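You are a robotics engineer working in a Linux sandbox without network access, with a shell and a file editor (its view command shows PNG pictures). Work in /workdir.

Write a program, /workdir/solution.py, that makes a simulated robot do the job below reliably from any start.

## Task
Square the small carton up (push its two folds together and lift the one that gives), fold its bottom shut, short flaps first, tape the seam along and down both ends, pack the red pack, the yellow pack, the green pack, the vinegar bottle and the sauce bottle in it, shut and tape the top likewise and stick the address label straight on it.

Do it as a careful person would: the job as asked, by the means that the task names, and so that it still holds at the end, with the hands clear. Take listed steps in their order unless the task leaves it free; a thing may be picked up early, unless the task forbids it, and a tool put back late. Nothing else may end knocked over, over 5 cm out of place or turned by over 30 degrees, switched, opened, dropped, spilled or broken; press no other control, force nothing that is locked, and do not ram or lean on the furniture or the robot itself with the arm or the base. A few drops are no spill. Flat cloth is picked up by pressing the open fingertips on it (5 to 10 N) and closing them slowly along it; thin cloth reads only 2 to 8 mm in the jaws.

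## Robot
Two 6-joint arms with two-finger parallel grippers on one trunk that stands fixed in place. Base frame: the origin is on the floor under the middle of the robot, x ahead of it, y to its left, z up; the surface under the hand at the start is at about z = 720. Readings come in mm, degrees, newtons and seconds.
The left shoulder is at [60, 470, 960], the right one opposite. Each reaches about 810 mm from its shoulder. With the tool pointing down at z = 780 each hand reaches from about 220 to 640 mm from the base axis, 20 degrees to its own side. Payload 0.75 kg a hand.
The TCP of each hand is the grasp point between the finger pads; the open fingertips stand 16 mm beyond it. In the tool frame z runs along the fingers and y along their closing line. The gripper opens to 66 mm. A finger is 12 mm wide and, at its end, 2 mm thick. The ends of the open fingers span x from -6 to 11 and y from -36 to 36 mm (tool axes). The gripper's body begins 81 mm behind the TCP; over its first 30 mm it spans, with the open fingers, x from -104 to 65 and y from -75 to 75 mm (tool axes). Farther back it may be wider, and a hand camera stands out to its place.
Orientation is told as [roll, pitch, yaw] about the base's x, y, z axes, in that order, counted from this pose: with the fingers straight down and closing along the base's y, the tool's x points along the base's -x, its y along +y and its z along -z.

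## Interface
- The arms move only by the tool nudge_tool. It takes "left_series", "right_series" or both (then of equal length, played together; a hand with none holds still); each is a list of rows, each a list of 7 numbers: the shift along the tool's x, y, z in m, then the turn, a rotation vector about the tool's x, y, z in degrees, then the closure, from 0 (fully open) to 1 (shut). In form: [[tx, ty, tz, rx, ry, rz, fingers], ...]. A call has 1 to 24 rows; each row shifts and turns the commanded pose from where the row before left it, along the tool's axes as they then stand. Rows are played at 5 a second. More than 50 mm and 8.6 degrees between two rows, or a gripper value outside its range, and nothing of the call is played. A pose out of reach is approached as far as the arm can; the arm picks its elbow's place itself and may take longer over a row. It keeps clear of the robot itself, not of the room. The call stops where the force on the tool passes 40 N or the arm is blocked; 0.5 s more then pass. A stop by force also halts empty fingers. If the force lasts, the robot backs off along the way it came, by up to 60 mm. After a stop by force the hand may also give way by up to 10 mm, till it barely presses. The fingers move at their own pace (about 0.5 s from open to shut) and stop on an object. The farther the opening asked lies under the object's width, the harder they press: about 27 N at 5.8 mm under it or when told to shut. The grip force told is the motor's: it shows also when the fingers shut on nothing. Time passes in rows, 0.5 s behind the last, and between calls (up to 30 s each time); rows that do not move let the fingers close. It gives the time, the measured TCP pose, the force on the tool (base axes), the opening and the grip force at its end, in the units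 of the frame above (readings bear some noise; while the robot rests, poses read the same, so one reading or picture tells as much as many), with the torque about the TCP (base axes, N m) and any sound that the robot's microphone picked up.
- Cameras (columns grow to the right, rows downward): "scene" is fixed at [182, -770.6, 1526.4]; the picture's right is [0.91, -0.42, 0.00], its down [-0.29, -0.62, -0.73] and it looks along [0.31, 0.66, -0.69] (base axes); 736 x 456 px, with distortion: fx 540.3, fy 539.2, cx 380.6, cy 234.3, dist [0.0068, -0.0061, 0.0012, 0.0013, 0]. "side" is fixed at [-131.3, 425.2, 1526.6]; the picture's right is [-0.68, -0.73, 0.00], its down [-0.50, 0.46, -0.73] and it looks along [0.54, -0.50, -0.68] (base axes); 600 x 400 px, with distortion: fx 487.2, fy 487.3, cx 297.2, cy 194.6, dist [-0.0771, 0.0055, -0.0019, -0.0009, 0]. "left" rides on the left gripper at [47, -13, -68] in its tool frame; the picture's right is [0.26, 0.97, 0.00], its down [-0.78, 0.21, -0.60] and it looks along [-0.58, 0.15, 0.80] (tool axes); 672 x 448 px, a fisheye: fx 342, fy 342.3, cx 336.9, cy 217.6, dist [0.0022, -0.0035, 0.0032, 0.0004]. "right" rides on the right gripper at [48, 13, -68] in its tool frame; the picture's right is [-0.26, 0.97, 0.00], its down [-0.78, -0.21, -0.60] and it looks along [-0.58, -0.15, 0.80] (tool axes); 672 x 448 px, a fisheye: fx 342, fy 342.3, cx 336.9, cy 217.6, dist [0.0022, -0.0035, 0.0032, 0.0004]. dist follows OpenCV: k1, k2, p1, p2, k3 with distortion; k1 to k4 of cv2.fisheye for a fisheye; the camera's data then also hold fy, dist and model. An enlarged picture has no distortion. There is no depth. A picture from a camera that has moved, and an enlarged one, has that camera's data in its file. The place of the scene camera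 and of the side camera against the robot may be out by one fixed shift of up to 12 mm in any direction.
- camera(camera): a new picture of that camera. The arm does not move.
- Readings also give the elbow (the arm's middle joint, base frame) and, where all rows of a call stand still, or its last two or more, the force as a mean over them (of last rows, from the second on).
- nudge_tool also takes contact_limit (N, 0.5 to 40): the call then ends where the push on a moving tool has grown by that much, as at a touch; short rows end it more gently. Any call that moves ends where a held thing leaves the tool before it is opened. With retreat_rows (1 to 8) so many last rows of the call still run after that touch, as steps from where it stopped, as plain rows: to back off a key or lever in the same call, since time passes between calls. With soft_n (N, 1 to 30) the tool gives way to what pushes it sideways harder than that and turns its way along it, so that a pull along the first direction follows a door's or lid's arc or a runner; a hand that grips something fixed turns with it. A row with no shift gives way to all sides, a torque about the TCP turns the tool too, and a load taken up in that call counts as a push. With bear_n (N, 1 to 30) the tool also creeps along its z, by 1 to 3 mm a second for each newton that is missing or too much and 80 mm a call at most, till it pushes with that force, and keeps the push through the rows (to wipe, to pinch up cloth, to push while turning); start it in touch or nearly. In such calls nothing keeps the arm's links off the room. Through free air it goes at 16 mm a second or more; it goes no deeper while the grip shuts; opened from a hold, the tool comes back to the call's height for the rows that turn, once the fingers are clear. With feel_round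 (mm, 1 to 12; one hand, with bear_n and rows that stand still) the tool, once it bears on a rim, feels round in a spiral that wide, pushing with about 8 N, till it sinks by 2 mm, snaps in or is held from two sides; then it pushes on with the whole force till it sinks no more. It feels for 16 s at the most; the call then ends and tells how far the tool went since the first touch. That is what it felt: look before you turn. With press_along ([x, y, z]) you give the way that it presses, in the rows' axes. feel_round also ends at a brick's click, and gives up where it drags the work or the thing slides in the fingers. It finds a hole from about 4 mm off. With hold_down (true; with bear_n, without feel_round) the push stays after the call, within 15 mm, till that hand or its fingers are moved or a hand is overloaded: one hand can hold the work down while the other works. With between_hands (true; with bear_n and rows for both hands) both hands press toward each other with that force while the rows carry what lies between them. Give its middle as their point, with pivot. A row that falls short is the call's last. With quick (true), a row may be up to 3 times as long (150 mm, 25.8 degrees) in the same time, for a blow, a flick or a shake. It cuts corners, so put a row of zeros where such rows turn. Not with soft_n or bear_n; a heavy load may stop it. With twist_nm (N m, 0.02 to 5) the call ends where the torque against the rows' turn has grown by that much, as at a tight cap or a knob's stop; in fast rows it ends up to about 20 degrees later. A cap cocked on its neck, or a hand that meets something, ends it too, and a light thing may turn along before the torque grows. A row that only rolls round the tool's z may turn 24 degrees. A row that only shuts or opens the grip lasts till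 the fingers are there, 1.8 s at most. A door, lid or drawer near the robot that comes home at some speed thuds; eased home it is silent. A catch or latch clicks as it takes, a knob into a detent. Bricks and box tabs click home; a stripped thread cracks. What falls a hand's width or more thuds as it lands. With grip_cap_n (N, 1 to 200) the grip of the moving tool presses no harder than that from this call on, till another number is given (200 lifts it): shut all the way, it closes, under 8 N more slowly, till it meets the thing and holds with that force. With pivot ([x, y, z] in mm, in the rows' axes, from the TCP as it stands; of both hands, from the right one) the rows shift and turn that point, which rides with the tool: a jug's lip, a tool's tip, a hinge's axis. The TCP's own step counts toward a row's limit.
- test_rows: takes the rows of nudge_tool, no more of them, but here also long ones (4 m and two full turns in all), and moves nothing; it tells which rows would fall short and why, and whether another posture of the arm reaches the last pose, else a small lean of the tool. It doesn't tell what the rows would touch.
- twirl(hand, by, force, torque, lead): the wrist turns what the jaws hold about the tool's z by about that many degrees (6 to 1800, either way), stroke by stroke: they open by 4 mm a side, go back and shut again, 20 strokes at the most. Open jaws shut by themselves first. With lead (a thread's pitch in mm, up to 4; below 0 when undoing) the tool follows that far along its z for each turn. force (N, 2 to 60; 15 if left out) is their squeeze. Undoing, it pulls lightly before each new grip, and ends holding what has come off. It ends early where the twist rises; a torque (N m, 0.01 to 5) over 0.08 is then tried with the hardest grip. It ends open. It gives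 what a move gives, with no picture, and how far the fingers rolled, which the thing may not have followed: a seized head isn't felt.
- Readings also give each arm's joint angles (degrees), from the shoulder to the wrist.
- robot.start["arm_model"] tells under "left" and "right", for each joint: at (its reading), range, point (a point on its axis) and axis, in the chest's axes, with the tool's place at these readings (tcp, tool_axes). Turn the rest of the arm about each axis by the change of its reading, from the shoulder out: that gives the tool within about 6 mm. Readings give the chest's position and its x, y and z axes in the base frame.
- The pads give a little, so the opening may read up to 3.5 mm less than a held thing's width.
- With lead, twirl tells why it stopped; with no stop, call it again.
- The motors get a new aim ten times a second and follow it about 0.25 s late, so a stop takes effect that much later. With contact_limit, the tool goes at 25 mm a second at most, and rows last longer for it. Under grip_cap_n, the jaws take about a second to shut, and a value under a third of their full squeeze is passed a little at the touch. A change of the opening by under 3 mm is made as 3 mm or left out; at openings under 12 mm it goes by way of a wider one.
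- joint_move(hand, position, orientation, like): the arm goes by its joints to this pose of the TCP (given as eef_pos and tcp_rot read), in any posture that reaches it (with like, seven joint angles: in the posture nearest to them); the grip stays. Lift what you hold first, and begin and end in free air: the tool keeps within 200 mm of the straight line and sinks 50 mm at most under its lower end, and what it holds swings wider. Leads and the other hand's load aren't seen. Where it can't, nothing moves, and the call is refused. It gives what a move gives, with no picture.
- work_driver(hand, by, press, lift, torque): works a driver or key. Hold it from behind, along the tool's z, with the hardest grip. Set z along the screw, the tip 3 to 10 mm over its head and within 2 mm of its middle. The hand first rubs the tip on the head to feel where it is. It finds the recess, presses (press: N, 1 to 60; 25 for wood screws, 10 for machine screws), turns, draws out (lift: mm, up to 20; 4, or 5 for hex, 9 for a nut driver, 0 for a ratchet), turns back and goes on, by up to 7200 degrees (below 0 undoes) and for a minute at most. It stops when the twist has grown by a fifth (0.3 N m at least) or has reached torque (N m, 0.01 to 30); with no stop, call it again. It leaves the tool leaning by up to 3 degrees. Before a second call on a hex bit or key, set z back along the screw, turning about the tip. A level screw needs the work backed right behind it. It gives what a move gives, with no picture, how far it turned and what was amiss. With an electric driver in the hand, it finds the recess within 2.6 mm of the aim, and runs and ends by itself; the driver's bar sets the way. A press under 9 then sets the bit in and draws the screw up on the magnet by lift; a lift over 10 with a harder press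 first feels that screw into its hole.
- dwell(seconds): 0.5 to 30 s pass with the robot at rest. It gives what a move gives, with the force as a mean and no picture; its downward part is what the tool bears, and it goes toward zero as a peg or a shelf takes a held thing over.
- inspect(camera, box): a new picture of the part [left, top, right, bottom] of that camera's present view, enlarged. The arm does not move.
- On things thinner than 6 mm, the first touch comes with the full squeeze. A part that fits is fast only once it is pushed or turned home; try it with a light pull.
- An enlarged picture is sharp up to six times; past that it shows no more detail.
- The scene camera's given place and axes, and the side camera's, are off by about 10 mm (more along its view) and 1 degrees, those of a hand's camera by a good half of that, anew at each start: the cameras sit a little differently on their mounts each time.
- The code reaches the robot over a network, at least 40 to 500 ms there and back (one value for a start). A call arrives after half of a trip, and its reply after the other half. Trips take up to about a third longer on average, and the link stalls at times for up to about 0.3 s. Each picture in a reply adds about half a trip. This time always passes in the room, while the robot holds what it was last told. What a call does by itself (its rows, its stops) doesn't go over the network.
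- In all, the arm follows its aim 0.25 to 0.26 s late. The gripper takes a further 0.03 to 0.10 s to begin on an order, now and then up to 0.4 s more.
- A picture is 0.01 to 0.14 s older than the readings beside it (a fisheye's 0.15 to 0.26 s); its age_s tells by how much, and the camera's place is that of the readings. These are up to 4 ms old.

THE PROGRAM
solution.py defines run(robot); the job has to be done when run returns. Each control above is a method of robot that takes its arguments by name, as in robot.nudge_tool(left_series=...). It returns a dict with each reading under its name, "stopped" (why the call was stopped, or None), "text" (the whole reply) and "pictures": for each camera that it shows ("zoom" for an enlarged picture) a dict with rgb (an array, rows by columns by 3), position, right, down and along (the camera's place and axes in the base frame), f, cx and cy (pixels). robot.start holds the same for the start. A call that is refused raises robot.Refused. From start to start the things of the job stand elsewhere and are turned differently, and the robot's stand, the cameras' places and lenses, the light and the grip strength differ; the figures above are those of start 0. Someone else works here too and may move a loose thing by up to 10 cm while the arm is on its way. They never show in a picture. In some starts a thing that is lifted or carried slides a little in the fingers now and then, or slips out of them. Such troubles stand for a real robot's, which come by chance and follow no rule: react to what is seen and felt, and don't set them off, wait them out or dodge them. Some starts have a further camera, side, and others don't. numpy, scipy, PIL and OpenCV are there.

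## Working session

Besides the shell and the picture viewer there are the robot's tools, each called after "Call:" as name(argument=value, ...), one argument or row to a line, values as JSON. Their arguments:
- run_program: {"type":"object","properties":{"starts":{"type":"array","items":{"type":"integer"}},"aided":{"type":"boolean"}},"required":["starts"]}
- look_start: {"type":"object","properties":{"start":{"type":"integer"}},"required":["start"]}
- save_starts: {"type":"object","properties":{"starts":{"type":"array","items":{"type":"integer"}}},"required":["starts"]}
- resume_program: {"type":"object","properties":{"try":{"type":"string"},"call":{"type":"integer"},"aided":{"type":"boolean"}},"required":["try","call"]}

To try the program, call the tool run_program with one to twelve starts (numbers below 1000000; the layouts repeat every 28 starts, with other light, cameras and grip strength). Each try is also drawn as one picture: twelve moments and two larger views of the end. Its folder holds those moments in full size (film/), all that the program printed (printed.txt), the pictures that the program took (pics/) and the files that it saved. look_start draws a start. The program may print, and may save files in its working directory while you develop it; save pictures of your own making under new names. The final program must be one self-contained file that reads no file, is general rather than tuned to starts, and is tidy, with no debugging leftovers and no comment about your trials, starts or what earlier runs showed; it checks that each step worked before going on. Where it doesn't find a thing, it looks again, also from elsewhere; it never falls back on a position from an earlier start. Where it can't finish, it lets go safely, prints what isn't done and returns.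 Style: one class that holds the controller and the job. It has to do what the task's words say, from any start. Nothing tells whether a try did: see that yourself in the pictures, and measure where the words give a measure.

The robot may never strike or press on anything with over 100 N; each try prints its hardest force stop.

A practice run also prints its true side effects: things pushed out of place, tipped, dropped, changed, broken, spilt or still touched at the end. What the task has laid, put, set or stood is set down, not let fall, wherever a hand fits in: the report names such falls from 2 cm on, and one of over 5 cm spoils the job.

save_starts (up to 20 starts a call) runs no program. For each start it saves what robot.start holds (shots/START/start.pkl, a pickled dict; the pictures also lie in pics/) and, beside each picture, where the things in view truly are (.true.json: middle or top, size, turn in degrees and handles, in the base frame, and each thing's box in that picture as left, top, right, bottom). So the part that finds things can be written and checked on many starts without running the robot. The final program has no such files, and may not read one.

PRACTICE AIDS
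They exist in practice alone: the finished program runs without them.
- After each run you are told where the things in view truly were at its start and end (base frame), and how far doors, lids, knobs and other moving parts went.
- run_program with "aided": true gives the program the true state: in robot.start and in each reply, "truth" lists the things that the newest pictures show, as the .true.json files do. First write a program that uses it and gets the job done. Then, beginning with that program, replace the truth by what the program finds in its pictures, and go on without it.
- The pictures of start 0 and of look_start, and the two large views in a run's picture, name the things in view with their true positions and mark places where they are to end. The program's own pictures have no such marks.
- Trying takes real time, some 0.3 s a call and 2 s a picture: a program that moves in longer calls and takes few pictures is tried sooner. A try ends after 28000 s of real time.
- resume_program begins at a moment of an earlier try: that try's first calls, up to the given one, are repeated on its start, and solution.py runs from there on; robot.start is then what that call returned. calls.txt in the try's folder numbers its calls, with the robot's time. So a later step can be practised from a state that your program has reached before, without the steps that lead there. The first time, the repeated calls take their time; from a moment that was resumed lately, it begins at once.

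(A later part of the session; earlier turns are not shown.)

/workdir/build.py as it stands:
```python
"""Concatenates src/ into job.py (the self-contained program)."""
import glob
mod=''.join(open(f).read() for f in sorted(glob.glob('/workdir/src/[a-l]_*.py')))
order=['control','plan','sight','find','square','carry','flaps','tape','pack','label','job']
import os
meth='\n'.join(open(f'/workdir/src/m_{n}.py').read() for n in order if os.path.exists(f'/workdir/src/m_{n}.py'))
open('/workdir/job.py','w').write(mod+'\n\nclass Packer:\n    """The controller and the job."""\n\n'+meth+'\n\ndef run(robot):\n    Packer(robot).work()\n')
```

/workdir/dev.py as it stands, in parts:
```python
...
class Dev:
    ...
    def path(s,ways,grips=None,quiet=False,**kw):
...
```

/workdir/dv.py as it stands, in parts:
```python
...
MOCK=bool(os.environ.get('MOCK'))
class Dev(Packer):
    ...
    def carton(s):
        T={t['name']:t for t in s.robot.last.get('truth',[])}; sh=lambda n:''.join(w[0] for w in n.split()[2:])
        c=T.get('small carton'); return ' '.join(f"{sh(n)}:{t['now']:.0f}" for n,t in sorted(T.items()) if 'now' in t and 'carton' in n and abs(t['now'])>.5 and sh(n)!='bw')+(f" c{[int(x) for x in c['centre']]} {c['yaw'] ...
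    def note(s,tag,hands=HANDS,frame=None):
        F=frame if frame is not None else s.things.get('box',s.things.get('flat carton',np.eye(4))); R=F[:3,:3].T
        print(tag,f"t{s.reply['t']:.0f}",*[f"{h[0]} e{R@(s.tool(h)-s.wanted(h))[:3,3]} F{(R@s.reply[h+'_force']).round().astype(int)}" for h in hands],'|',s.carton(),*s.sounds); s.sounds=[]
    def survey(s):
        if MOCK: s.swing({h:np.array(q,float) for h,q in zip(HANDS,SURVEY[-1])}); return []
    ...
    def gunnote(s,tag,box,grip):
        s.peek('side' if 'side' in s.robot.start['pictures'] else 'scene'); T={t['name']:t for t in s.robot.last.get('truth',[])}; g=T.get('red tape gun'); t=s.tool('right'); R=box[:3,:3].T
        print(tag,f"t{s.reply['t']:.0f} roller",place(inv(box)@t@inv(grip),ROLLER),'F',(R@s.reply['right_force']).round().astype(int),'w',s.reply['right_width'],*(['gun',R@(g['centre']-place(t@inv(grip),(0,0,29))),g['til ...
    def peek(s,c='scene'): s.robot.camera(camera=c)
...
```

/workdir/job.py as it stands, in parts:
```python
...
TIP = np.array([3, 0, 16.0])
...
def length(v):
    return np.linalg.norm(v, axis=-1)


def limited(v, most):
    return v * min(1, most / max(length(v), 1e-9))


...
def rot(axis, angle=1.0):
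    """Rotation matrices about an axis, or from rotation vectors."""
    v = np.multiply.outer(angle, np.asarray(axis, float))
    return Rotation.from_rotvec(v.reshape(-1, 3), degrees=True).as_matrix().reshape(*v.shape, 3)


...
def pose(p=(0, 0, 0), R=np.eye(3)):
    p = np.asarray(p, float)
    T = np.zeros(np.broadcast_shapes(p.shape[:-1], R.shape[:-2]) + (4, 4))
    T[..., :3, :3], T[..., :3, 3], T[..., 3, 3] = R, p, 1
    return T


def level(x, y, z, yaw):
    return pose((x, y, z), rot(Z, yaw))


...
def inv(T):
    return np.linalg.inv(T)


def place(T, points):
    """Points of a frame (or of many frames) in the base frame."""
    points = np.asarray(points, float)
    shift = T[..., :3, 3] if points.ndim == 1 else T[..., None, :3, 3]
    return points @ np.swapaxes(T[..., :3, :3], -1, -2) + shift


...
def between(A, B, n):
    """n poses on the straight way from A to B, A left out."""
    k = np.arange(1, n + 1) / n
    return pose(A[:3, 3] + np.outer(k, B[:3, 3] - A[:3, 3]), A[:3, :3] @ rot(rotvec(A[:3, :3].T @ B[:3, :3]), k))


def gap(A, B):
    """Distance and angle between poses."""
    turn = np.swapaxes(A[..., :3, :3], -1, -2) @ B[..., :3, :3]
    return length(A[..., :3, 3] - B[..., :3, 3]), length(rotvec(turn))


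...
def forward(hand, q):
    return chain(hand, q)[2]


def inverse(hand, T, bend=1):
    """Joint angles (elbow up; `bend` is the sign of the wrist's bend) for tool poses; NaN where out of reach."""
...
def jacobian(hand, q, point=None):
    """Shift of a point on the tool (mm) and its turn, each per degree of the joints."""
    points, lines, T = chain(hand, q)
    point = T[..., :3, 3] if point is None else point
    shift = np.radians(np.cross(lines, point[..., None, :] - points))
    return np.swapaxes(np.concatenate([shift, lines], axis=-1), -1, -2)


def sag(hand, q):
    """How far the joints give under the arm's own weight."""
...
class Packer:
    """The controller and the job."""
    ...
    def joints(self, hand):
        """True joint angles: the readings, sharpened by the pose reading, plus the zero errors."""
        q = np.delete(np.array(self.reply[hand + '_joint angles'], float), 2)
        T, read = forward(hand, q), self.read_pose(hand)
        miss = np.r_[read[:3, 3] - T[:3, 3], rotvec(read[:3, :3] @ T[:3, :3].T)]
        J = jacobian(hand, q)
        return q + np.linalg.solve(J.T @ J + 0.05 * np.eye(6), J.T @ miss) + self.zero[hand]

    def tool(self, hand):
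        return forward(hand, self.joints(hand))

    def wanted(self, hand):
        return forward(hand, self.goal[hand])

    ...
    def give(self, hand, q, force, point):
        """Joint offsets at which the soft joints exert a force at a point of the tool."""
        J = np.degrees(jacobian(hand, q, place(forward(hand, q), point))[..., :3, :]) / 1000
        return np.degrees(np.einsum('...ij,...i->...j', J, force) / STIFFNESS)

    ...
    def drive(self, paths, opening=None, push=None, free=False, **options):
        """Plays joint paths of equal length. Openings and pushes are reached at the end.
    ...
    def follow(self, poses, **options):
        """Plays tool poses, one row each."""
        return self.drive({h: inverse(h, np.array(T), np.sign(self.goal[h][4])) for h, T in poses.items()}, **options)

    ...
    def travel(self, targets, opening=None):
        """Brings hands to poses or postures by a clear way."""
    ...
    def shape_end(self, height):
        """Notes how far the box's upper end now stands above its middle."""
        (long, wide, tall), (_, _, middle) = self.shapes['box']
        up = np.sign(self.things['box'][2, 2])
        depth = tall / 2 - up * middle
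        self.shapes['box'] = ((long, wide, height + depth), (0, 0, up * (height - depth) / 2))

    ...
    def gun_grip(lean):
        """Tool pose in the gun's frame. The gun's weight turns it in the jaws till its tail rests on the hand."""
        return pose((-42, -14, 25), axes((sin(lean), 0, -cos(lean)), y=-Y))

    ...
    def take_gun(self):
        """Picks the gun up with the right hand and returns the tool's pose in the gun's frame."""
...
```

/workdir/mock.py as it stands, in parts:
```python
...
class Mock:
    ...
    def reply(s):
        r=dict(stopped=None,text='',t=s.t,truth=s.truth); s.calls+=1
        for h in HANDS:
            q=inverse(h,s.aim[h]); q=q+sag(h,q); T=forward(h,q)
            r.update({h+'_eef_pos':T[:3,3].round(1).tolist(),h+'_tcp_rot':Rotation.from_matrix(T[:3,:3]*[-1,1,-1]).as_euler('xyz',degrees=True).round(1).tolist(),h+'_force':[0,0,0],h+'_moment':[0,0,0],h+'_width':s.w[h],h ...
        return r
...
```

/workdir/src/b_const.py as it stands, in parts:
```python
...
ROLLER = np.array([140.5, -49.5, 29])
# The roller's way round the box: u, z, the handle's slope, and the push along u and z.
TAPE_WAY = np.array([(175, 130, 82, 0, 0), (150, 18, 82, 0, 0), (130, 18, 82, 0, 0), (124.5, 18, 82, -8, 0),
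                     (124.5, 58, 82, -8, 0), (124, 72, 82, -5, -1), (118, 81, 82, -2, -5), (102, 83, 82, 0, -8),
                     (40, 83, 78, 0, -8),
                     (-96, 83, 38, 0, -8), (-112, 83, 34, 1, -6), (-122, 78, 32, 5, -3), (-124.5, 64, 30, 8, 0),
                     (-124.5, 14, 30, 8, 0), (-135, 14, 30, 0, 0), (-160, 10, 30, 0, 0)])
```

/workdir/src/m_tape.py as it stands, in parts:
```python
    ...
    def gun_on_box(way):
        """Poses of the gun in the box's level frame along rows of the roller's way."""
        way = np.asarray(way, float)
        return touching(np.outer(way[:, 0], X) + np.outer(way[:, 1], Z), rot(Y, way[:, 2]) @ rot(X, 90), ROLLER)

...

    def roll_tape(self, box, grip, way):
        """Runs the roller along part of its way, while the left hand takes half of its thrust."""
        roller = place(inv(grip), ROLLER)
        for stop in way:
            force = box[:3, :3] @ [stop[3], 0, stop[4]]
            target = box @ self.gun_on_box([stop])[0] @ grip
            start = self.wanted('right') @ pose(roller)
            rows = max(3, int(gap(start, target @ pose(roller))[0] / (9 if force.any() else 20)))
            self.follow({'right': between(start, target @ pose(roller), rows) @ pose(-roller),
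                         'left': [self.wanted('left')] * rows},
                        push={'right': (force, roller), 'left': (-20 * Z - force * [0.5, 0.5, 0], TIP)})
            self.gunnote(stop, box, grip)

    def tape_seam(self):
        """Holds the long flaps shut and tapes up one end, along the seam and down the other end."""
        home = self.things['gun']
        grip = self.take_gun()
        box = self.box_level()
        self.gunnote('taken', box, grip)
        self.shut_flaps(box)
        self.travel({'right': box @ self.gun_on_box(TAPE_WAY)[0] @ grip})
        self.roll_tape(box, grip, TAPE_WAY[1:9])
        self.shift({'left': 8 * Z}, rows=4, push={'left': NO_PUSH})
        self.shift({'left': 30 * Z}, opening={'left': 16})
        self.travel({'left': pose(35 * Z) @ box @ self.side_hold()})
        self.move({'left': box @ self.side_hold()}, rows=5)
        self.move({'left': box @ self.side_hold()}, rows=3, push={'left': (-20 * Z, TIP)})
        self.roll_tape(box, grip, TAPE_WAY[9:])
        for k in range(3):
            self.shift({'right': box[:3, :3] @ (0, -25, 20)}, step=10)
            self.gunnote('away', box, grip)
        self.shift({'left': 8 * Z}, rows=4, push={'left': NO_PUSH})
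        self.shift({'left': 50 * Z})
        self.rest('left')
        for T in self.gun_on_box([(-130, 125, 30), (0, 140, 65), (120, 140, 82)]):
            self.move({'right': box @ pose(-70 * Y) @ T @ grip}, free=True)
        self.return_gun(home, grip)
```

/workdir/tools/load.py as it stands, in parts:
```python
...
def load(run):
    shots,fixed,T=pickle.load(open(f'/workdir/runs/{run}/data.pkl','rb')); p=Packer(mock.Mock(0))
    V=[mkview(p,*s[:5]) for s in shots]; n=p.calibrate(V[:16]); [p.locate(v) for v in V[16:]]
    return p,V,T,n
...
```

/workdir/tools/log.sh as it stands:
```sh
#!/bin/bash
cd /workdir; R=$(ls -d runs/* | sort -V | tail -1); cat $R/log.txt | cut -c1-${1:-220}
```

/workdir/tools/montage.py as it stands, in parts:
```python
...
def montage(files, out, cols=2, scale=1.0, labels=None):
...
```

Call:
resume_program(
  try="078_start13",
  call=174,
  aided=true,
)

```text
start 13: the program ran to its end; ended at 394 s after 89 calls; force stops 0; side effects: none; picture: runs/079_start13/film.png
truly, at the start (base frame, mm): small carton middle [396.0, 50.0, 722.0], turned -91.0 degrees; red pack middle [400.0, 326.0, 782.0], turned 91.0 degrees; small carton inside top [334.0, 52.0, 798.0], turned -91.0 degrees; yellow pack middle [325.0, 320.0, 782.0], turned 94.0 degrees; green pack middle [250.0, 314.0, 782.0], turned 97.0 degrees; vinegar bottle middle [363.0, 418.0, 772.0], turned 94.0 degrees; sauce bottle middle [273.0, 411.0, 772.0], turned 94.0 degrees; address label middle [442.0, -327.0, 795.0], turned -86.0 degrees; small carton front bottom flap middle [289.0, 53.0, 722.0], turned to 0.0 degrees (shut 90.0, open 0.0); small carton left bottom flap middle [294.0, 88.0, 728.0], turned to 0.0 degrees (shut 90.0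, open 0.0); small carton back bottom flap middle [286.0, -97.0, 731.0], turned to 0.0 degrees (shut 90.0, open 0.0); small carton left wall middle [396.0, 85.0, 728.0], turned to 2.0 degrees (shut 90.0, open 0.0); small carton back wall middle [392.0, -100.0, 731.0], turned to 178.0 degrees (shut 90.0, open 0.0); small carton right bottom flap middle [289.0, -132.0, 724.0], turned to -0.0 degrees (shut 90.0, open 0.0); sampler tray middle [322.0, 360.0, 727.0], turned 94.0 degrees; small carton right wall middle [391.0, -135.0, 724.0], turned to 2.0 degrees (shut 90.0, open 0.0)
truly, at the end (base frame, mm): small carton middle [311.0, -171.0, 864.0], turned -43.0 degrees; red pack middle [400.0, 326.0, 782.0], turned 91.0 degrees; small carton inside top [363.0, -114.0, 926.0], turned -43.0 degrees; yellow pack middle [325.0, 320.0, 782.0], turned 94.0 degrees; green pack middle [250.0, 314.0, 782.0], turned 97.0 degrees; vinegar bottle middle [363.0, 418.0, 772.0], turned 94.0 degrees; sauce bottle middle [273.0, 411.0, 772.0], turned 94.0 degrees; address label middle [442.0, -327.0, 795.0], turned -86.0 degrees; small carton left bottom flap middle [310.0, -66.0, 928.0], turned to 89.7 degrees (shut 90.0, open 0.0); small carton left wall middle [283.0, -40.0, 864.0], turned to 88.2 degrees (shut 90.0, open 0.0); small carton back bottom flap middle [393.0, -89.0, 932.0], turned to 90.1 degrees (shut 90.0, open 0.0); small carton front bottom flap middle [337.0, -142.0, 932.0], turned to 89.8 degrees (shut 90.0, open 0.0); small carton back wall middle [419.0, -60.0, 864.0], turned to 91.8 degrees (shut 90.0, open 0.0); small carton left top flap middle [283.0, -40.0, 762.0], turned to 0.0 degrees (shut 90.0, open 0.0); small carton right bottom flap middle [420.0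, -164.0, 928.0], turned to 89.8 degrees (shut 90.0, open 0.0); small carton back top flap middle [418.0, -61.0, 758.0], turned to 0.7 degrees (shut 90.0, open 0.0)
truly, parts that move: small carton front bottom flap turns from 90 (shut) to 0 (open) degrees: 0 at the start, 0 to 90.3 on the way, 89.8 at the end; small carton left bottom flap turns from 90 (shut) to 0 (open) degrees: 0 at the start, 0 to 98.2 on the way, 89.7 at the end; small carton back bottom flap turns from 90 (shut) to 0 (open) degrees: 0 at the start, 0 to 90.3 on the way, 90.1 at the end; small carton left wall turns from 90 (shut) to 0 (open) degrees: 2 at the start, 2 to 91.4 on the way, 88.2 at the end; small carton back wall turns from 90 (shut) to 0 (open) degrees: 178 at the start, 88.6 to 178 on the way, 91.8 at the end; small carton right bottom flap turns from 90 (shut) to 0 (open) degrees: -0 at the start, -0 to 99.8 on the way, 89.8 at the end; small carton right wall turns from 90 (shut) to 0 (open) degrees: 2 at the start, 2 to 91.4 on the way, 88.2 at the end; small carton front top flap turns from 90 (shut) to 0 (open) degrees: 0.5 at the start, -1.3 to 1.2 on the way, 1.2 at the end
```

```bash
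cd /workdir; tools/log.sh 200; ls runs/079*/pics | grep png | tr '\n' ' '
```

```text
taken t286 roller [462.9 -95.  -32.5] F [ 0  0 -8] w 21.8 gun [-3.  -0.9  3.2] 1 | fbf:48 rbf:88 rw:88 c[312, -170, 864] -43 90
[150.  18.  82.   0.   0.] t313 roller [156.4   1.4  21.3] F [ 3  6 -3] w 21.8 gun [3.9 0.8 6.6] 88 | bbf:90 fbf:90 lbf:90 lw:88 rbf:90 rw:88 c[311, -171, 864] -43 90
[130.  18.  82.   0.   0.] t314 roller [134.    4.   21.5] F [ 2  5 -4] w 21.8 gun [3.5 0.8 6.3] 88 | bbf:90 fbf:90 lbf:90 lw:88 rbf:90 rw:88 c[311, -171, 864] -43 90
[124.5  18.   82.   -8.    0. ] t316 roller [119.1   4.4  21.6] F [ 6  5 -4] w 21.8 gun [4.2 1.3 6.5] 88 | bbf:90 fbf:90 lbf:90 lw:88 rbf:90 rw:88 c[311, -171, 864] -43 90 heard: rip
[124.5  58.   82.   -8.    0. ] t317 roller [117.9   4.3  63.2] F [ 6  1 -6] w 21.8 gun [3.6 0.7 7.9] 89 | bbf:90 fbf:90 lbf:90 lw:88 rbf:90 rw:88 c[311, -171, 864] -43 90 heard: rip
[124.  72.  82.  -5.  -1.] t319 roller [101.7   7.5  80.2] F [-1 -3 -6] w 21.8 gun [3.1 1.1 5.9] 89 | bbf:90 fbf:90 lbf:90 lw:88 rbf:90 rw:88 c[310, -172, 864] -43 90
[118.  81.  82.  -2.  -5.] t320 roller [112.5   1.8  87.1] F [ 0 -3 -7] w 21.8 gun [3.4 1.4 7.2] 89 | bbf:90 fbf:90 lbf:90 lw:88 rbf:90 rw:88 c[310, -172, 864] -43 90
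[102.  83.  82.   0.  -8.] t322 roller [108.7  -4.1  81.1] F [ 1  3 -3] w 21.8 gun [3.4 0.7 5.7] 87 | bbf:90 fbf:90 lbf:90 lw:88 rbf:90 rw:88 c[310, -172, 864] -43 90
[40. 83. 78.  0. -8.] t324 roller [41.4 -2.4 78.5] F [ 2  0 -6] w 21.8 gun [4.  1.4 5.7] 87 | bbf:90 fbf:90 lbf:90 lw:88 rbf:90 rw:88 c[310, -172, 864] -43 90
[-96.  83.  38.   0.  -8.] t335 roller [-105.6    2.2   78.4] F [ 5 -4 -5] w 21.8 gun [1.  3.8 5.4] 90 | bbf:90 fbf:90 lbf:90 lw:88 rbf:90 rw:88 c[311, -171, 864] -43 90 heard: snap, rip, snap
[-112.   83.   34.    1.   -6.] t337 roller [-114.3    5.1   83.1] F [ 6 -5 -6] w 21.8 gun [5.7 3.3 1.3] 90 | bbf:90 fbf:90 lbf:90 lw:88 rbf:90 rw:88 c[311, -171, 864] -43 90
[-122.   78.   32.    5.   -3.] t338 roller [-109.5    7.8   87.3] F [ 7 -6 -6] w 21.8 gun [6.1 2.9 0.9] 90 | bbf:90 fbf:90 lbf:90 lw:88 rbf:90 rw:88 c[311, -171, 864] -43 90
[-124.5   64.    30.     8.     0. ] t339 roller [-97.8  10.6  82.6] F [ 3 -4 -4] w 21.8 gun [5.9 3.4 1.2] 91 | bbf:90 fbf:90 lbf:90 lw:88 rbf:90 rw:88 c[311, -171, 864] -43 90
[-124.5   14.    30.     8.     0. ] t341 roller [-90.3  15.3  61.5] F [ 0  0 10] w 23.1 gun [5.  3.  6.5] 89 | bbf:90 fbf:90 lbf:90 lw:88 rbf:90 rw:88 c[311, -171, 864] -43 90 heard: rip
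[-135.   14.   30.    0.    0.] t343 roller [-120.3   14.6   57.9] F [ 4 -1  8] w 24.1 gun [5.  3.9 8.2] 85 | bbf:90 fbf:90 lbf:90 lw:88 rbf:90 rw:88 c[311, -171, 864] -43 90 heard: rip
[-160.   10.   30.    0.    0.] t344 roller [-163.6    9.3   22.1] F [ 5 -3 -5] w 21.8 gun [ 6.4  2.2 -0.8] 92 | bbf:90 fbf:90 lbf:90 lw:88 rbf:90 rw:88 c[311, -171, 864] -43 90
away t346 roller [-161.8  -17.    35.3] F [-9  7 -5] w 21.8 gun [ 5.9  2.6 -0.8] 92 | bbf:90 fbf:90 lbf:90 lw:88 rbf:90 rw:88 c[311, -171, 864] -43 90
away t347 roller [-162.9  -42.    56.4] F [-9  6 -4] w 21.8 gun [ 5.8  2.4 -1.2] 92 | bbf:90 fbf:90 lbf:90 lw:88 rbf:90 rw:88 c[311, -171, 864] -43 90
away t349 roller [-163.3  -67.4   75.6] F [-8  5 -4] w 21.8 gun [ 5.8  2.2 -0.5] 92 | bbf:90 fbf:90 lbf:90 lw:88 rbf:90 rw:88 c[311, -171, 864] -43 90 heard: snap
box at [ 362.1 -116.1  864. ] -43 off by [-0.  -1.4  0. ] 0 | bbf:90 fbf:90 ftf:1 lbf:90 rbf:90 rw:88 c[311, -171, 864] -43 90
SAVED s5 call 260 t 389
210_scene.png 222_scene.png 239_scene.png 241_scene.png 243_scene.png 245_scene.png 247_scene.png 249_scene.png 251_scene.png 253_scene.png 260_scene.png 262_scene.png 264_scene.png 266_scene.png 268_scene.png 270_scene.png 272_scene.png 274_scene.png 276_scene.png 278_scene.png 300_scene.png 301_side.png 303_left.png 
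```

```bash
cd /workdir; python3 - <<'E'
from PIL import Image
import sys; sys.path.insert(0,'tools'); from montage import montage
import numpy as np
d='runs/079_start13/pics/'
a=Image.open(d+'301_side.png'); b=Image.open(d+'303_left.png'); c=Image.open(d+'300_scene.png')
print(a.size,c.size)
montage([np.array(a),np.array(b),np.array(c)],'view/m.png',2,0.9)
E
```

```text
(600, 400) (736, 456)
```

View /workdir/view/m.png

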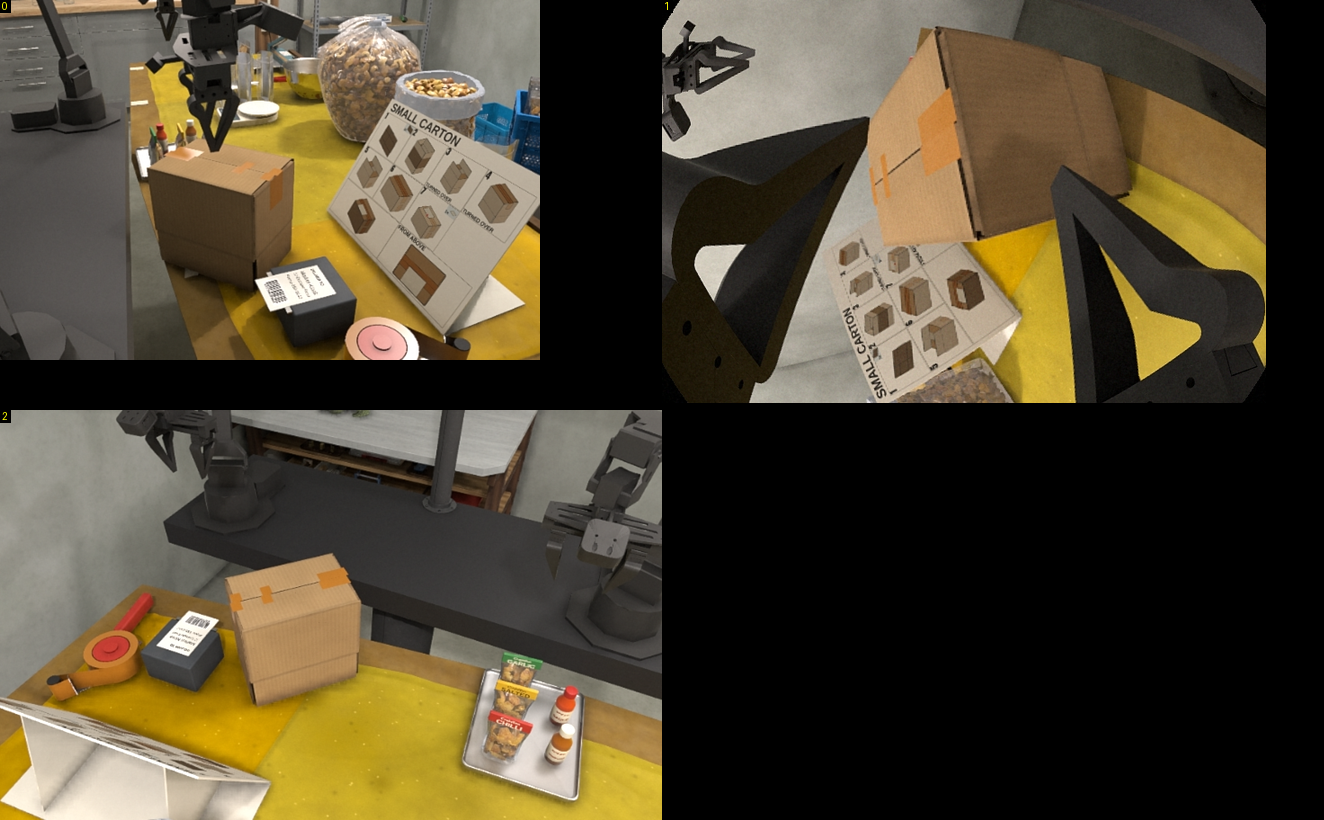

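```bash
cd /workdir; python3 - <<'E'
s=open('src/b_const.py').read()
a=s.index("TAPE_WAY =")
s=s[:a]+'''TAPE_WAY = np.array([(175, 130, 82, 0, 0), (150, 14, 82, 0, 0), (130, 14, 82, 0, 0), (124, 14, 82, -8, 0),
                     (124, 14, 82, -8, 0), (124, 52, 82, -7, 0), (124, 64, 82, -4, 0), (104, 83, 82, 0, -4),
                     (104, 83, 82, 0, -10), (104, 83, 82, 0, -10), (72, 83, 81, 0, -10), (40, 83, 78, 0, -10),
                     (40, 83, 78, 0, -10), (5, 83, 67, 0, -10), (-30, 83, 56, 0, -10), (-62, 83, 47, 0, -10),
                     (-90, 83, 39, 0, -10), (-120, 83, 33, 0, -7), (-124, 52, 31, 1, 0), (-124, 50, 30, 8, 0),
                     (-124, 50, 30, 8, 0), (-124, 10, 30, 8, 0), (-135, 10, 30, 0, 0), (-160, 10, 30, 0, 0)])
'''
open('src/b_const.py','w').write(s)
s=open('src/m_tape.py').read()
a=s.index("    def roll_tape"); b=s.index("    def tape_seam")
s=s[:a]+'''    def roll_tape(self, box, grip, way, deeper=np.zeros(3)):
        """Runs the roller along part of its way, while the left hand takes half of its thrust.

        Where the roller sinks in farther than planned, the way is laid deeper, so that the push stays the same.
        """
        roller = pose(place(inv(grip), ROLLER))
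        for stop in way:
            force = box[:3, :3] @ [stop[3], 0, stop[4]]
            inward = force / max(length(force), 1)
            deeper = inward * (deeper @ inward)
            start, target = self.wanted('right') @ roller, pose(deeper) @ box @ self.gun_on_box([stop])[0] @ grip @ roller
            rows = max(3, int(gap(start, target)[0] / (7 if force.any() else 20)))
            self.follow({'right': between(start, target, rows) @ inv(roller), 'left': [self.wanted('left')] * rows},
                        push={'right': (force, roller[:3, 3]), 'left': (-20 * Z - force * [0.5, 0.5, 0], TIP)})
            if length(force) > 7:
                sunk = (self.tool('right') @ roller - target)[:3, 3] @ inward
                deeper = limited(deeper + 0.8 * sunk * inward, 22)
            self.gunnote((stop.round().astype(int), deeper.round()), box, grip)
        return deeper

'''+s[b:]
s=s.replace("self.roll_tape(box, grip, TAPE_WAY[1:9])","deeper = self.roll_tape(box, grip, TAPE_WAY[1:12])").replace("TAPE_WAY[9:])","TAPE_WAY[12:], deeper)")
open('src/m_tape.py','w').write(s)
s=open('dv.py').read()
s=s.replace("print(tag,f\"t{s.reply['t']:.0f} roller\"","print(*(tag if isinstance(tag,tuple) else [tag]),f\"t{s.reply['t']:.0f} roller\"").replace("'|',s.carton(),*s.sounds); s.sounds=[]\n    def peek","'|',s.carton()[-36:],*s.sounds); s.sounds=[]\n    def peek")
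open('dv.py','w').write(s)
E
python3 build.py; python3 mock.py 13 | cut -c1-150 | tail -2
```

```text
SAVED s5 call 283 t 122
start 13 calls 83 pics 29 t 125
```

Call:
resume_program(
  try="078_start13",
  call=174,
  aided=true,
)

```text
start 13: the program ran to its end; ended at 406 s after 109 calls; force stops 0; side effects: none; picture: runs/080_start13/film.png
truly, at the start (base frame, mm): small carton middle [396.0, 50.0, 722.0], turned -91.0 degrees; red pack middle [400.0, 326.0, 782.0], turned 91.0 degrees; small carton inside top [334.0, 52.0, 798.0], turned -91.0 degrees; yellow pack middle [325.0, 320.0, 782.0], turned 94.0 degrees; green pack middle [250.0, 314.0, 782.0], turned 97.0 degrees; vinegar bottle middle [363.0, 418.0, 772.0], turned 94.0 degrees; sauce bottle middle [273.0, 411.0, 772.0], turned 94.0 degrees; address label middle [442.0, -327.0, 795.0], turned -86.0 degrees; small carton front bottom flap middle [289.0, 53.0, 722.0], turned to 0.0 degrees (shut 90.0, open 0.0); small carton left bottom flap middle [294.0, 88.0, 728.0], turned to 0.0 degrees (shut 90.0, open 0.0); small carton back bottom flap middle [286.0, -97.0, 731.0], turned to 0.0 degrees (shut 90.0, open 0.0); small carton left wall middle [396.0, 85.0, 728.0], turned to 2.0 degrees (shut 90.0, open 0.0); small carton back wall middle [392.0, -100.0, 731.0], turned to 178.0 degrees (shut 90.0, open 0.0); small carton right bottom flap middle [289.0, -132.0, 724.0], turned to -0.0 degrees (shut 90.0, open 0.0); sampler tray middle [322.0, 360.0, 727.0], turned 94.0 degrees; small carton right wall middle [391.0, -135.0, 724.0], turned to 2.0 degrees (shut 90.0, open 0.0)
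truly, at the end (base frame, mm): small carton middle [312.0, -171.0, 864.0], turned -42.0 degrees; red pack middle [400.0, 326.0, 782.0], turned 91.0 degrees; small carton inside top [364.0, -114.0, 926.0], turned -42.0 degrees; yellow pack middle [325.0, 320.0, 782.0], turned 94.0 degrees; green pack middle [250.0, 314.0, 782.0], turned 97.0 degrees; vinegar bottle middle [363.0, 418.0, 772.0], turned 94.0 degrees; sauce bottle middle [273.0, 411.0, 772.0], turned 94.0 degrees; address label middle [442.0, -327.0, 795.0], turned -86.0 degrees; small carton left bottom flap middle [310.0, -66.0, 928.0], turned to 89.9 degrees (shut 90.0, open 0.0); small carton left wall middle [283.0, -40.0, 864.0], turned to 88.3 degrees (shut 90.0, open 0.0); small carton back bottom flap middle [393.0, -88.0, 932.0], turned to 90.3 degrees (shut 90.0, open 0.0); small carton front bottom flap middle [338.0, -142.0, 932.0], turned to 90.0 degrees (shut 90.0, open 0.0); small carton back wall middle [419.0, -60.0, 864.0], turned to 91.7 degrees (shut 90.0, open 0.0); small carton left top flap middle [283.0, -40.0, 762.0], turned to 0.0 degrees (shut 90.0, open 0.0); small carton right bottom flap middle [420.0, -164.0, 928.0], turned to 89.9 degrees (shut 90.0, open 0.0); small carton back top flap middle [418.0, -60.0, 758.0], turned to 0.8 degrees (shut 90.0, open 0.0)
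truly, parts that move: small carton front bottom flap turns from 90 (shut) to 0 (open) degrees: 0 at the start, 0 to 90.3 on the way, 90 at the end; small carton left bottom flap turns from 90 (shut) to 0 (open) degrees: 0 at the start, 0 to 90 on the way, 89.9 at the end; small carton back bottom flap turns from 90 (shut) to 0 (open) degrees: 0 at the start, 0 to 90.3 on the way, 90.3 at the end; small carton left wall turns from 90 (shut) to 0 (open) degrees: 2 at the start, 2 to 88.3 on the way, 88.3 at the end; small carton back wall turns from 90 (shut) to 0 (open) degrees: 178 at the start, 91.7 to 178 on the way, 91.7 at the end; small carton right bottom flap turns from 90 (shut) to 0 (open) degrees: -0 at the start, -0 to 90 on the way, 89.9 at the end; small carton right wall turns from 90 (shut) to 0 (open) degrees: 2 at the start, 2 to 88.3 on the way, 88.3 at the end; small carton front top flap turns from 90 (shut) to 0 (open) degrees: 0.3 at the start, 0.3 to 1.1 on the way, 1.1 at the end
```

```bash
cd /workdir; tools/log.sh 200; cat > tools/lastpics.py <<'E'
import sys,glob,os
sys.path.insert(0,'/workdir/tools'); from montage import montage
R=sorted(glob.glob('/workdir/runs/*'))[-1]; n=int(sys.argv[1]); f=sorted(glob.glob(R+'/pics/*.png'),key=lambda p:int(os.path.basename(p).split('_')[0]))[-n:]
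montage(f,'/workdir/view/m.png',int(sys.argv[2]) if len(sys.argv)>2 else 2,float(sys.argv[3]) if len(sys.argv)>3 else .8)
E
python3 tools/lastpics.py 3 3 0.7
```

```text
taken t289 roller [464.7 -95.9 -29.9] F [ 0  0 -8] w 21.8 gun [-0.9  1.7  3.4] 0 | bf:88 rw:88 c[312, -170, 864] -43 90
[150  14  82   0   0] [0. 0. 0.] t316 roller [156.    2.2  20.2] F [ 2  4 -2] w 21.8 gun [4.6 1.4 3.5] 88 | bf:90 rw:88 c[311, -171, 864] -43 90
[130  14  82   0   0] [0. 0. 0.] t317 roller [134.7   3.7  19.4] F [ 2  5 -2] w 21.8 gun [3.7 1.5 3.4] 88 | bf:90 rw:88 c[311, -171, 864] -43 90
[124  14  82  -8   0] [-4.  3.  0.] t319 roller [117.9   5.4  18.5] F [ 6  4 -5] w 21.8 gun [4.7 2.  4.3] 88 | bf:90 rw:88 c[311, -171, 864] -43 90 heard: rip
[124  14  82  -8   0] [-6.  5.  0.] t320 roller [115.3   5.1  18.6] F [ 8  5 -4] w 21.8 gun [5.6 2.4 4.3] 88 | bf:90 rw:88 c[311, -171, 864] -43 90
[124  52  82  -7   0] [-7.  6.  0.] t322 roller [114.4   4.3  56.9] F [ 4  1 -7] w 21.8 gun [4.8 1.4 4.9] 88 | bf:90 rw:88 c[311, -171, 864] -43 90 heard: rip
[124  64  82  -4   0] [-7.  6.  0.] t323 roller [111.3   6.6  71. ] F [ 2  1 -6] w 21.8 gun [4.6 1.6 4.1] 89 | bf:90 rw:88 c[311, -171, 864] -43 90
[104  83  82   0  -4] [ 0.  0. -0.] t324 roller [108.7   1.8  86.7] F [ 1  0 -5] w 21.8 gun [4.4 1.4 3.2] 88 | bf:90 rw:88 c[311, -171, 864] -43 90
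[104  83  82   0 -10] [0. 0. 3.] t326 roller [109.4  -0.7  86.2] F [ 0  0 -6] w 21.8 gun [4.1 1.5 3.5] 87 | bf:90 rw:88 c[311, -171, 864] -43 90
[104  83  82   0 -10] [-0. -0.  3.] t327 roller [108.   -3.1  85.8] F [-1 -3 -6] w 21.8 gun [3.5 1.5 3.1] 87 | bf:90 rw:88 c[311, -171, 864] -43 90
[ 72  83  81   0 -10] [ 0.  0. -1.] t329 roller [76.9 -1.9 80.8] F [1 6 1] w 21.8 gun [4.1 0.9 2.6] 87 | bf:90 rw:88 c[311, -171, 864] -43 90
[ 40  83  78   0 -10] [ 0.  0. -2.] t330 roller [42.9 -0.7 80.7] F [0 4 1] w 21.8 gun [4.5 2.2 2.6] 87 | bf:90 rw:88 c[311, -171, 864] -43 90
[ 40  83  78   0 -10] [ 0.  0. -2.] t340 roller [43.3 -0.2 80.6] F [0 4 3] w 21.8 gun [4.  1.6 2.5] 87 | bf:90 rw:88 c[311, -171, 864] -43 90 heard: snap, rip
[  5  83  67   0 -10] [ 0.  0. -3.] t342 roller [ 2.   1.7 80.2] F [ 2 -4 -4] w 21.8 gun [4.9 1.9 3.1] 87 | bf:90 rw:88 c[311, -171, 864] -43 90 heard: rip
[-30  83  56   0 -10] [ 0.  0. -4.] t343 roller [-35.   -0.5  79.2] F [ 2 -4 -3] w 21.8 gun [4.2 3.  3.2] 88 | bf:90 rw:88 c[311, -171, 864] -43 90
[-62  83  47   0 -10] [ 0.  0. -4.] t345 roller [-66.7   2.2  78.4] F [ 4 -5 -3] w 21.8 gun [4.6 3.5 3.2] 88 | bf:90 rw:88 c[311, -171, 864] -43 90
[-90  83  39   0 -10] [ 0.  0. -5.] t346 roller [-95.4   2.3  77.9] F [ 5 -5 -3] w 21.8 gun [4.  3.6 3.1] 88 | bf:90 rw:88 c[311, -171, 864] -43 90 heard: snap
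[-120   83   33    0   -7] [ 0.  0. -5.] t348 roller [-127.5    4.8   74.3] F [ 4 -4 -5] w 21.8 gun [3.9 4.3 3.9] 89 | bf:90 rw:88 c[311, -171, 864] -43 90
[-124   52   31    1    0] [ 0. -0.  0.] t349 roller [-129.1    9.    66.4] F [-4  1  0] w 21.8 gun [3.2 3.7 1.9] 91 | bf:90 rw:88 c[311, -171, 864] -43 90 heard: rip
[-124   50   30    8    0] [-0.  0.  0.] t351 roller [-124.5    6.7   62.7] F [ 0 -6 -5] w 22.1 gun [4.5 4.9 0.8] 91 | bf:90 rw:88 c[311, -170, 864] -43 90 heard: rip
[-124   50   30    8    0] [-0.  0.  0.] t352 roller [-124.2    6.7   63. ] F [ 1 -5 -5] w 21.8 gun [4.3 4.8 0.6] 91 | bf:90 rw:88 c[311, -171, 864] -43 90
[-124   10   30    8    0] [ 1. -1.  0.] t354 roller [-122.6    8.8   22.7] F [-6  0 -2] w 22.1 gun [ 4.5  5.3 -0.8] 91 | bf:90 rw:88 c[311, -171, 864] -43 90 heard: rip
[-135   10   30    0    0] [0. 0. 0.] t355 roller [-137.9    8.5   22.8] F [ 6 -5 -4] w 22.1 gun [ 4.6  5.6 -0.2] 90 | bf:90 rw:88 c[311, -171, 864] -43 90
[-160   10   30    0    0] [0. 0. 0.] t357 roller [-162.3    9.    21.3] F [ 8 -6 -5] w 22.1 gun [ 4.3  5.9 -0.3] 90 | bf:90 rw:88 c[311, -171, 864] -43 90
away t358 roller [-159.9  -17.3   36. ] F [-9  7 -5] w 22.1 gun [ 4.3  5.6 -0.8] 90 | bf:90 rw:88 c[311, -171, 864] -43 90
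away t360 roller [-161.6  -42.6   55.9] F [-9  7 -5] w 22.1 gun [ 4.1  5.5 -1. ] 90 | bf:90 rw:88 c[311, -171, 864] -43 90
away t361 roller [-161.4  -69.    75.1] F [-8  5 -4] w 22.1 gun [ 4.2  5.5 -1.3] 90 | bf:90 rw:88 c[311, -171, 864] -43 90 heard: snap
box at [ 362.2 -115.3  864. ] -42 off by [-0.6 -0.7  0. ] 1 | bbf:90 fbf:90 ftf:1 lbf:90 rbf:90 rw:88 c[312, -171, 864] -42 90
SAVED s5 call 280 t 402
```

```bash
cd /workdir; cat > solution.py <<'E'
import sys; sys.path.insert(0,'/workdir')
from dv import *
@guard
def run(robot):
    p=Dev(robot,f'/workdir/runs/078_start13/s4.pkl')
    if MOCK: p.robot.r.aim=dict(p.aim)
    p.shape_end(122); D=[]; print('bias',p.bias['right'])
    B=level(380,-480,830,-30); g=p.gun_grip(50); B2=level(330,-170,1010,-30)
    def sweep(tag):
        for BB,rows in ((B,[(124,90,82),(40,120,78)]),(B2,[(124,20,82),(40,20,78),(-30,10,56),(-90,0,39),(-100,0,30)])):
          for T in p.gun_on_box(rows):
            q=inverse('right',BB@T@g); p.travel({'right':q})
            for sgn in (1,-1):
                for k in (1,0):
                    p.drive({'right':np.linspace(p.goal['right'],q-sgn*k*3,5)[1:]})
                D.append((tag,sgn,inverse('right',p.aim['right']),p.joints('right')-p.zero['right'],p.goal['right'],p.reply['right_force'],p.reply['right_moment']))
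    sweep(0); home=p.things['gun']; grip=p.take_gun(); sweep(1); pickle.dump(D,open('D.pkl','wb'))
E
python3 mock.py 13 | tail -5
```

```text
bias [-0.5 -0.7 -0.2  1.  -0.1 -0.6]
start 13 calls 90 pics 0 t 127
```

Call:
resume_program(
  try="078_start13",
  call=174,
  aided=true,
)

```text
start 13: the program ran to its end; ended at 405 s after 88 calls; force stops 0; side effects: post gun is still touched; picture: runs/081_start13/film.png
truly, at the start (base frame, mm): small carton middle [396.0, 50.0, 722.0], turned -91.0 degrees; red pack middle [400.0, 326.0, 782.0], turned 91.0 degrees; small carton inside top [334.0, 52.0, 798.0], turned -91.0 degrees; yellow pack middle [325.0, 320.0, 782.0], turned 94.0 degrees; green pack middle [250.0, 314.0, 782.0], turned 97.0 degrees; vinegar bottle middle [363.0, 418.0, 772.0], turned 94.0 degrees; sauce bottle middle [273.0, 411.0, 772.0], turned 94.0 degrees; address label middle [442.0, -327.0, 795.0], turned -86.0 degrees; small carton front bottom flap middle [289.0, 53.0, 722.0], turned to 0.0 degrees (shut 90.0, open 0.0); small carton left bottom flap middle [294.0, 88.0, 728.0], turned to 0.0 degrees (shut 90.0, open 0.0); small carton back bottom flap middle [286.0, -97.0, 731.0], turned to 0.0 degrees (shut 90.0, open 0.0); small carton left wall middle [396.0, 85.0, 728.0], turned to 2.0 degrees (shut 90.0, open 0.0); small carton back wall middle [392.0, -100.0, 731.0], turned to 178.0 degrees (shut 90.0, open 0.0); small carton right bottom flap middle [289.0, -132.0, 724.0], turned to -0.0 degrees (shut 90.0, open 0.0); sampler tray middle [322.0, 360.0, 727.0], turned 94.0 degrees; small carton right wall middle [391.0, -135.0, 724.0], turned to 2.0 degrees (shut 90.0, open 0.0)
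truly, at the end (base frame, mm): small carton middle [312.0, -170.0, 864.0], turned -43.0 degrees; red pack middle [400.0, 326.0, 782.0], turned 91.0 degrees; yellow pack middle [325.0, 320.0, 782.0], turned 94.0 degrees; green pack middle [250.0, 314.0, 782.0], turned 97.0 degrees; vinegar bottle middle [363.0, 418.0, 772.0], turned 94.0 degrees; sauce bottle middle [273.0, 411.0, 772.0], turned 94.0 degrees; address label middle [442.0, -327.0, 795.0], turned -86.0 degrees; red tape gun middle [170.0, -69.0, 1125.0], turned -32.0 degrees; small carton left bottom flap middle [311.0, -65.0, 929.0], turned to 88.2 degrees (shut 90.0, open 0.0); small carton front bottom flap middle [331.0, -149.0, 958.0], turned to 47.6 degrees (shut 90.0, open 0.0); small carton left wall middle [283.0, -39.0, 864.0], turned to 88.3 degrees (shut 90.0, open 0.0); small carton back bottom flap middle [398.0, -82.0, 955.0], turned to 52.5 degrees (shut 90.0, open 0.0); sampler tray middle [322.0, 360.0, 727.0], turned 94.0 degrees; small carton right bottom flap middle [420.0, -164.0, 929.0], turned to 88.4 degrees (shut 90.0, open 0.0); small carton back wall middle [419.0, -60.0, 864.0], turned to 91.7 degrees (shut 90.0, open 0.0); small carton left top flap middle [283.0, -39.0, 762.0], turned to 0.0 degrees (shut 90.0, open 0.0)
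truly, parts that move: small carton front bottom flap turns from 90 (shut) to 0 (open) degrees: 0 at the start, 0 to 47.6 on the way, 47.6 at the end; small carton left bottom flap turns from 90 (shut) to 0 (open) degrees: 0 at the start, 0 to 88.2 on the way, 88.2 at the end; small carton back bottom flap turns from 90 (shut) to 0 (open) degrees: 0 at the start, 0 to 52.5 on the way, 52.5 at the end; small carton left wall turns from 90 (shut) to 0 (open) degrees: 2 at the start, 2 to 88.3 on the way, 88.3 at the end; small carton back wall turns from 90 (shut) to 0 (open) degrees: 178 at the start, 91.7 to 178 on the way, 91.7 at the end; small carton right bottom flap turns from 90 (shut) to 0 (open) degrees: -0 at the start, -0 to 88.4 on the way, 88.4 at the end; small carton right wall turns from 90 (shut) to 0 (open) degrees: 2 at the start, 2 to 88.3 on the way, 88.3 at the end; small carton front top flap turns from 90 (shut) to 0 (open) degrees: 0.3 at the start, 0.3 to 0.3 on the way, 0.3 at the end
```

```bash
cd /workdir; tools/log.sh; cat > /tmp/t10.py <<'E'
import sys; sys.path.insert(0,'/workdir')
from dv import *
np.set_printoptions(precision=2)
D=pickle.load(open('/workdir/runs/081_start13/D.pkl','rb'))
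p=Packer.__new__(Packer); g=p.gun_grip(52); com=place(inv(g),(25,-5,29))
for a,b in zip(D[::2],D[1::2]):
    ea,eb=a[3]-a[2],b[3]-b[2]; q=a[4]
    print(a[0],'dead',(eb-ea)/2,'mid-sag',(ea+eb)/2-sag('right',q),'load',p.give('right',q,-3.7*Z,com)*a[0],'F',((np.array(a[5])+b[5])/2).round(0))
E
python3 /tmp/t10.py
```

```text
bias [-0.5 -0.7 -0.2  1.  -0.1 -0.6]
0 dead [-0.11  0.95  0.04  0.33  0.45  0.04] mid-sag [-0.75  0.    0.52  1.51  0.11 -0.76] load [ 0.  0.  0. -0.  0.  0.] F [ 1. -0.  0.]
0 dead [0.03 0.44 0.37 0.4  0.22 0.12] mid-sag [-1.25  0.07  0.2   1.69  0.56 -1.08] load [ 0.  0.  0. -0.  0.  0.] F [-0.  0. -1.]
0 dead [0.17 0.47 0.5  0.23 0.19 0.34] mid-sag [-1.2  -0.78 -0.02  1.56  0.06 -0.74] load [ 0.  0.  0. -0.  0.  0.] F [ 1.  0. -0.]
0 dead [0.13 0.57 0.14 0.14 0.3  0.24] mid-sag [-0.8  -1.3   0.69  0.95 -0.61 -0.67] load [0. 0. 0. 0. 0. 0.] F [-0. -0. -1.]
0 dead [0.12 0.65 0.41 0.05 0.02 0.24] mid-sag [ 0.22 -0.81 -0.23 -0.6  -0.09  0.37] load [0. 0. 0. 0. 0. 0.] F [ 0.  0. -0.]
0 dead [0.17 0.59 0.46 0.25 0.35 0.35] mid-sag [ 0.58 -1.02  0.06 -0.75  0.48  0.4 ] load [ 0.  0.  0.  0. -0.  0.] F [-0.  0. -0.]
0 dead [0.05 0.74 0.43 0.12 0.12 0.26] mid-sag [ 0.45 -0.69 -0.35 -0.89  0.42  0.07] load [ 0.  0.  0.  0. -0.  0.] F [-1.  0. -1.]
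1 dead [0.09 0.64 0.77 0.19 0.02 0.16] mid-sag [-0.84  0.34  0.91  1.04  0.23 -0.4 ] load [ 0.    0.31  0.21 -0.44  0.08  0.08] F [ 1. -0. -4.]
1 dead [0.13 0.5  0.42 0.21 0.19 0.25] mid-sag [-1.57  0.28  0.88  1.37  0.72 -0.89] load [ 0.    0.25  0.22 -0.43  0.12  0.11] F [ 1. -1. -4.]
1 dead [0.16 0.61 0.59 0.15 0.08 0.35] mid-sag [-0.96 -0.57  0.75  1.34 -0.   -0.14] load [ 0.    0.33  0.25 -0.14  0.26  0.08] F [ 1.  0. -4.]
1 dead [-0.01  0.61  0.48  0.18  0.01  0.08] mid-sag [-0.89 -0.85  0.75  1.15 -0.32 -0.08] load [0.   0.3  0.25 0.04 0.29 0.11] F [ 1.  1. -4.]
1 dead [0.12 0.61 0.52 0.21 0.24 0.37] mid-sag [ 0.55 -1.05  0.99 -0.21 -0.12  1.7 ] load [0.   0.26 0.22 0.58 0.15 0.21] F [ 0.  1. -4.]
1 dead [0.21 0.59 0.63 0.18 0.25 0.54] mid-sag [ 0.55 -0.58  0.56 -0.11  0.15  1.78] load [ 0.    0.24  0.17  0.76 -0.04  0.27] F [ 0.  1. -4.]
1 dead [0.09 0.8  0.26 0.29 0.33 0.22] mid-sag [ 0.59 -0.5   0.46 -0.33  0.19  1.82] load [ 0.    0.24  0.15  0.79 -0.11  0.29] F [-0.  1. -4.]
```

```bash
cd /workdir; cat > /tmp/t10.py <<'E'
import sys; sys.path.insert(0,'/workdir')
from dv import *
from scipy.optimize import least_squares
np.set_printoptions(precision=2)
D=pickle.load(open('/workdir/runs/081_start13/D.pkl','rb'))
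p=Packer.__new__(Packer); g=p.gun_grip(52); com=place(inv(g),(25,-5,29))
def res(x,tag):
    E=pose(np.array([300,-100,1000])+x[:3],rot(x[3:]))@pose((-300,100,-1000)); r=[]
    for a,b in zip(D[::2],D[1::2]):
        if a[0]==tag:
            ea,eb=[d[3]-inverse('right',E@forward('right',d[2])) for d in (a,b)]
            r.append((ea+eb)/2-sag('right',a[4])-p.give('right',a[4],-3.7*Z,com)*tag)
    return np.array(r)
f=least_squares(lambda x:res(x,0).ravel(),np.zeros(6)+.01); print(f.x); print(res(f.x,0)); print(res(f.x,1))
s=pickle.load(open('shots/13/start.pkl','rb')); print(s['right_eef_pos'],s['right_tcp_rot'],s['right_joint angles'])
E
python3 /tmp/t10.py
```

```text
[ 0.21  0.85  9.22  1.33 -0.52 -0.01]
[[ 0.08 -0.05  0.1  -0.05 -0.16  0.03]
 [ 0.03  0.05 -0.19 -0.01  0.03 -0.01]
 [-0.15  0.1  -0.2   0.04  0.16 -0.08]
 [-0.02 -0.24  0.56 -0.15 -0.33 -0.13]
 [-0.09  0.27 -0.23 -0.11 -0.02 -0.07]
 [ 0.1  -0.16  0.18  0.05  0.17 -0.05]
 [ 0.05  0.09 -0.18 -0.08  0.04 -0.31]]
[[ 0.03 -0.04  0.26 -0.11 -0.13  0.31]
 [-0.25 -0.02  0.26  0.05  0.04  0.07]
 [ 0.17 -0.03  0.3  -0.14 -0.18  0.48]
 [-0.03 -0.08  0.35 -0.1  -0.33  0.41]
 [ 0.25 -0.21  0.75 -0.32 -0.19  1.07]
 [ 0.07  0.05  0.51 -0.07 -0.12  1.06]
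 [ 0.18  0.05  0.48 -0.32 -0.08  1.14]]
[288.0, 6.0, 988.7] [-0.9, 0.5, 0.2] [64.4, 38.5, 0.0, 45.7, 0.1, 96.9, 64.1]
```

```bash
cd /workdir; cat >> /tmp/t10.py <<'E'
print('----')
x=f.x; E=pose(np.array([300,-100,1000])+x[:3],rot(x[3:]))@pose((-300,100,-1000))
tau=[];dq=[]
for d in D:
    J=jacobian('right',d[3]); J=np.vstack([np.degrees(J[:3])/1000,J[3:]])
    tau.append(J.T@np.r_[d[5],d[6]]); dq.append(d[3]-inverse('right',E@forward('right',d[2]))-sag('right',d[3]))
tau,dq=np.array(tau),np.radians(dq)
for j in range(6):
    A=np.c_[tau[:,j],np.ones(len(tau))]; c=np.linalg.lstsq(A,dq[:,j],rcond=None)[0]
    print(j+1,'K',round(1/c[0],1),'off',np.degrees(c[1]).round(2),'res',np.degrees(np.std(A@c-dq[:,j])).round(3),'range',np.degrees(np.std(dq[:,j])).round(2),'tau',tau[:,j].std().round(2))
print((tau[14::2]+tau[15::2])/2); print(np.array([np.radians(p.give('right',d[4],-3.7*Z,com))*STIFFNESS for d in D[14::2]]))
print('fric',((tau[1::2]-tau[::2])/2).mean(0), ((tau[1::2]-tau[::2])/2).std(0))
E
python3 /tmp/t10.py | sed -n '/----/,$p'
```

```text
----
1 K 601.2 off 0.03 res 0.187 range 0.19 tau 0.26
2 K 127.0 off -0.32 res 0.439 range 0.67 tau 1.12
3 K 105.7 off -0.08 res 0.379 range 0.6 tau 0.85
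4 K 106.3 off -0.05 res 0.251 range 0.37 tau 0.51
5 K 284.5 off -0.03 res 0.27 range 0.28 tau 0.28
6 K 6.8 off -0.17 res 0.271 range 0.64 tau 0.07
[[ 0.03  2.08  1.43 -0.54  0.04  0.07]
 [-0.25  1.62  1.36 -0.58  0.05  0.09]
 [-0.21  2.34  1.85 -0.27  0.48  0.11]
 [ 0.    1.86  1.64  0.07  0.47  0.11]
 [ 0.06  1.52  1.24  0.66  0.1   0.16]
 [-0.05  1.26  0.87  0.78 -0.19  0.16]
 [ 0.21  1.63  0.86  0.94 -0.49  0.15]]
[[ 0.    1.64  1.29 -0.46  0.14  0.04]
 [ 0.    1.31  1.35 -0.45  0.21  0.06]
 [ 0.    1.7   1.5  -0.15  0.46  0.04]
 [ 0.    1.56  1.56  0.04  0.51  0.06]
 [ 0.    1.34  1.36  0.61  0.27  0.11]
 [ 0.    1.26  1.02  0.8  -0.07  0.14]
 [ 0.    1.26  0.89  0.83 -0.19  0.15]]
fric [0.01 0.73 0.52 0.09 0.07 0.02] [0.21 0.25 0.17 0.26 0.12 0.02]
```

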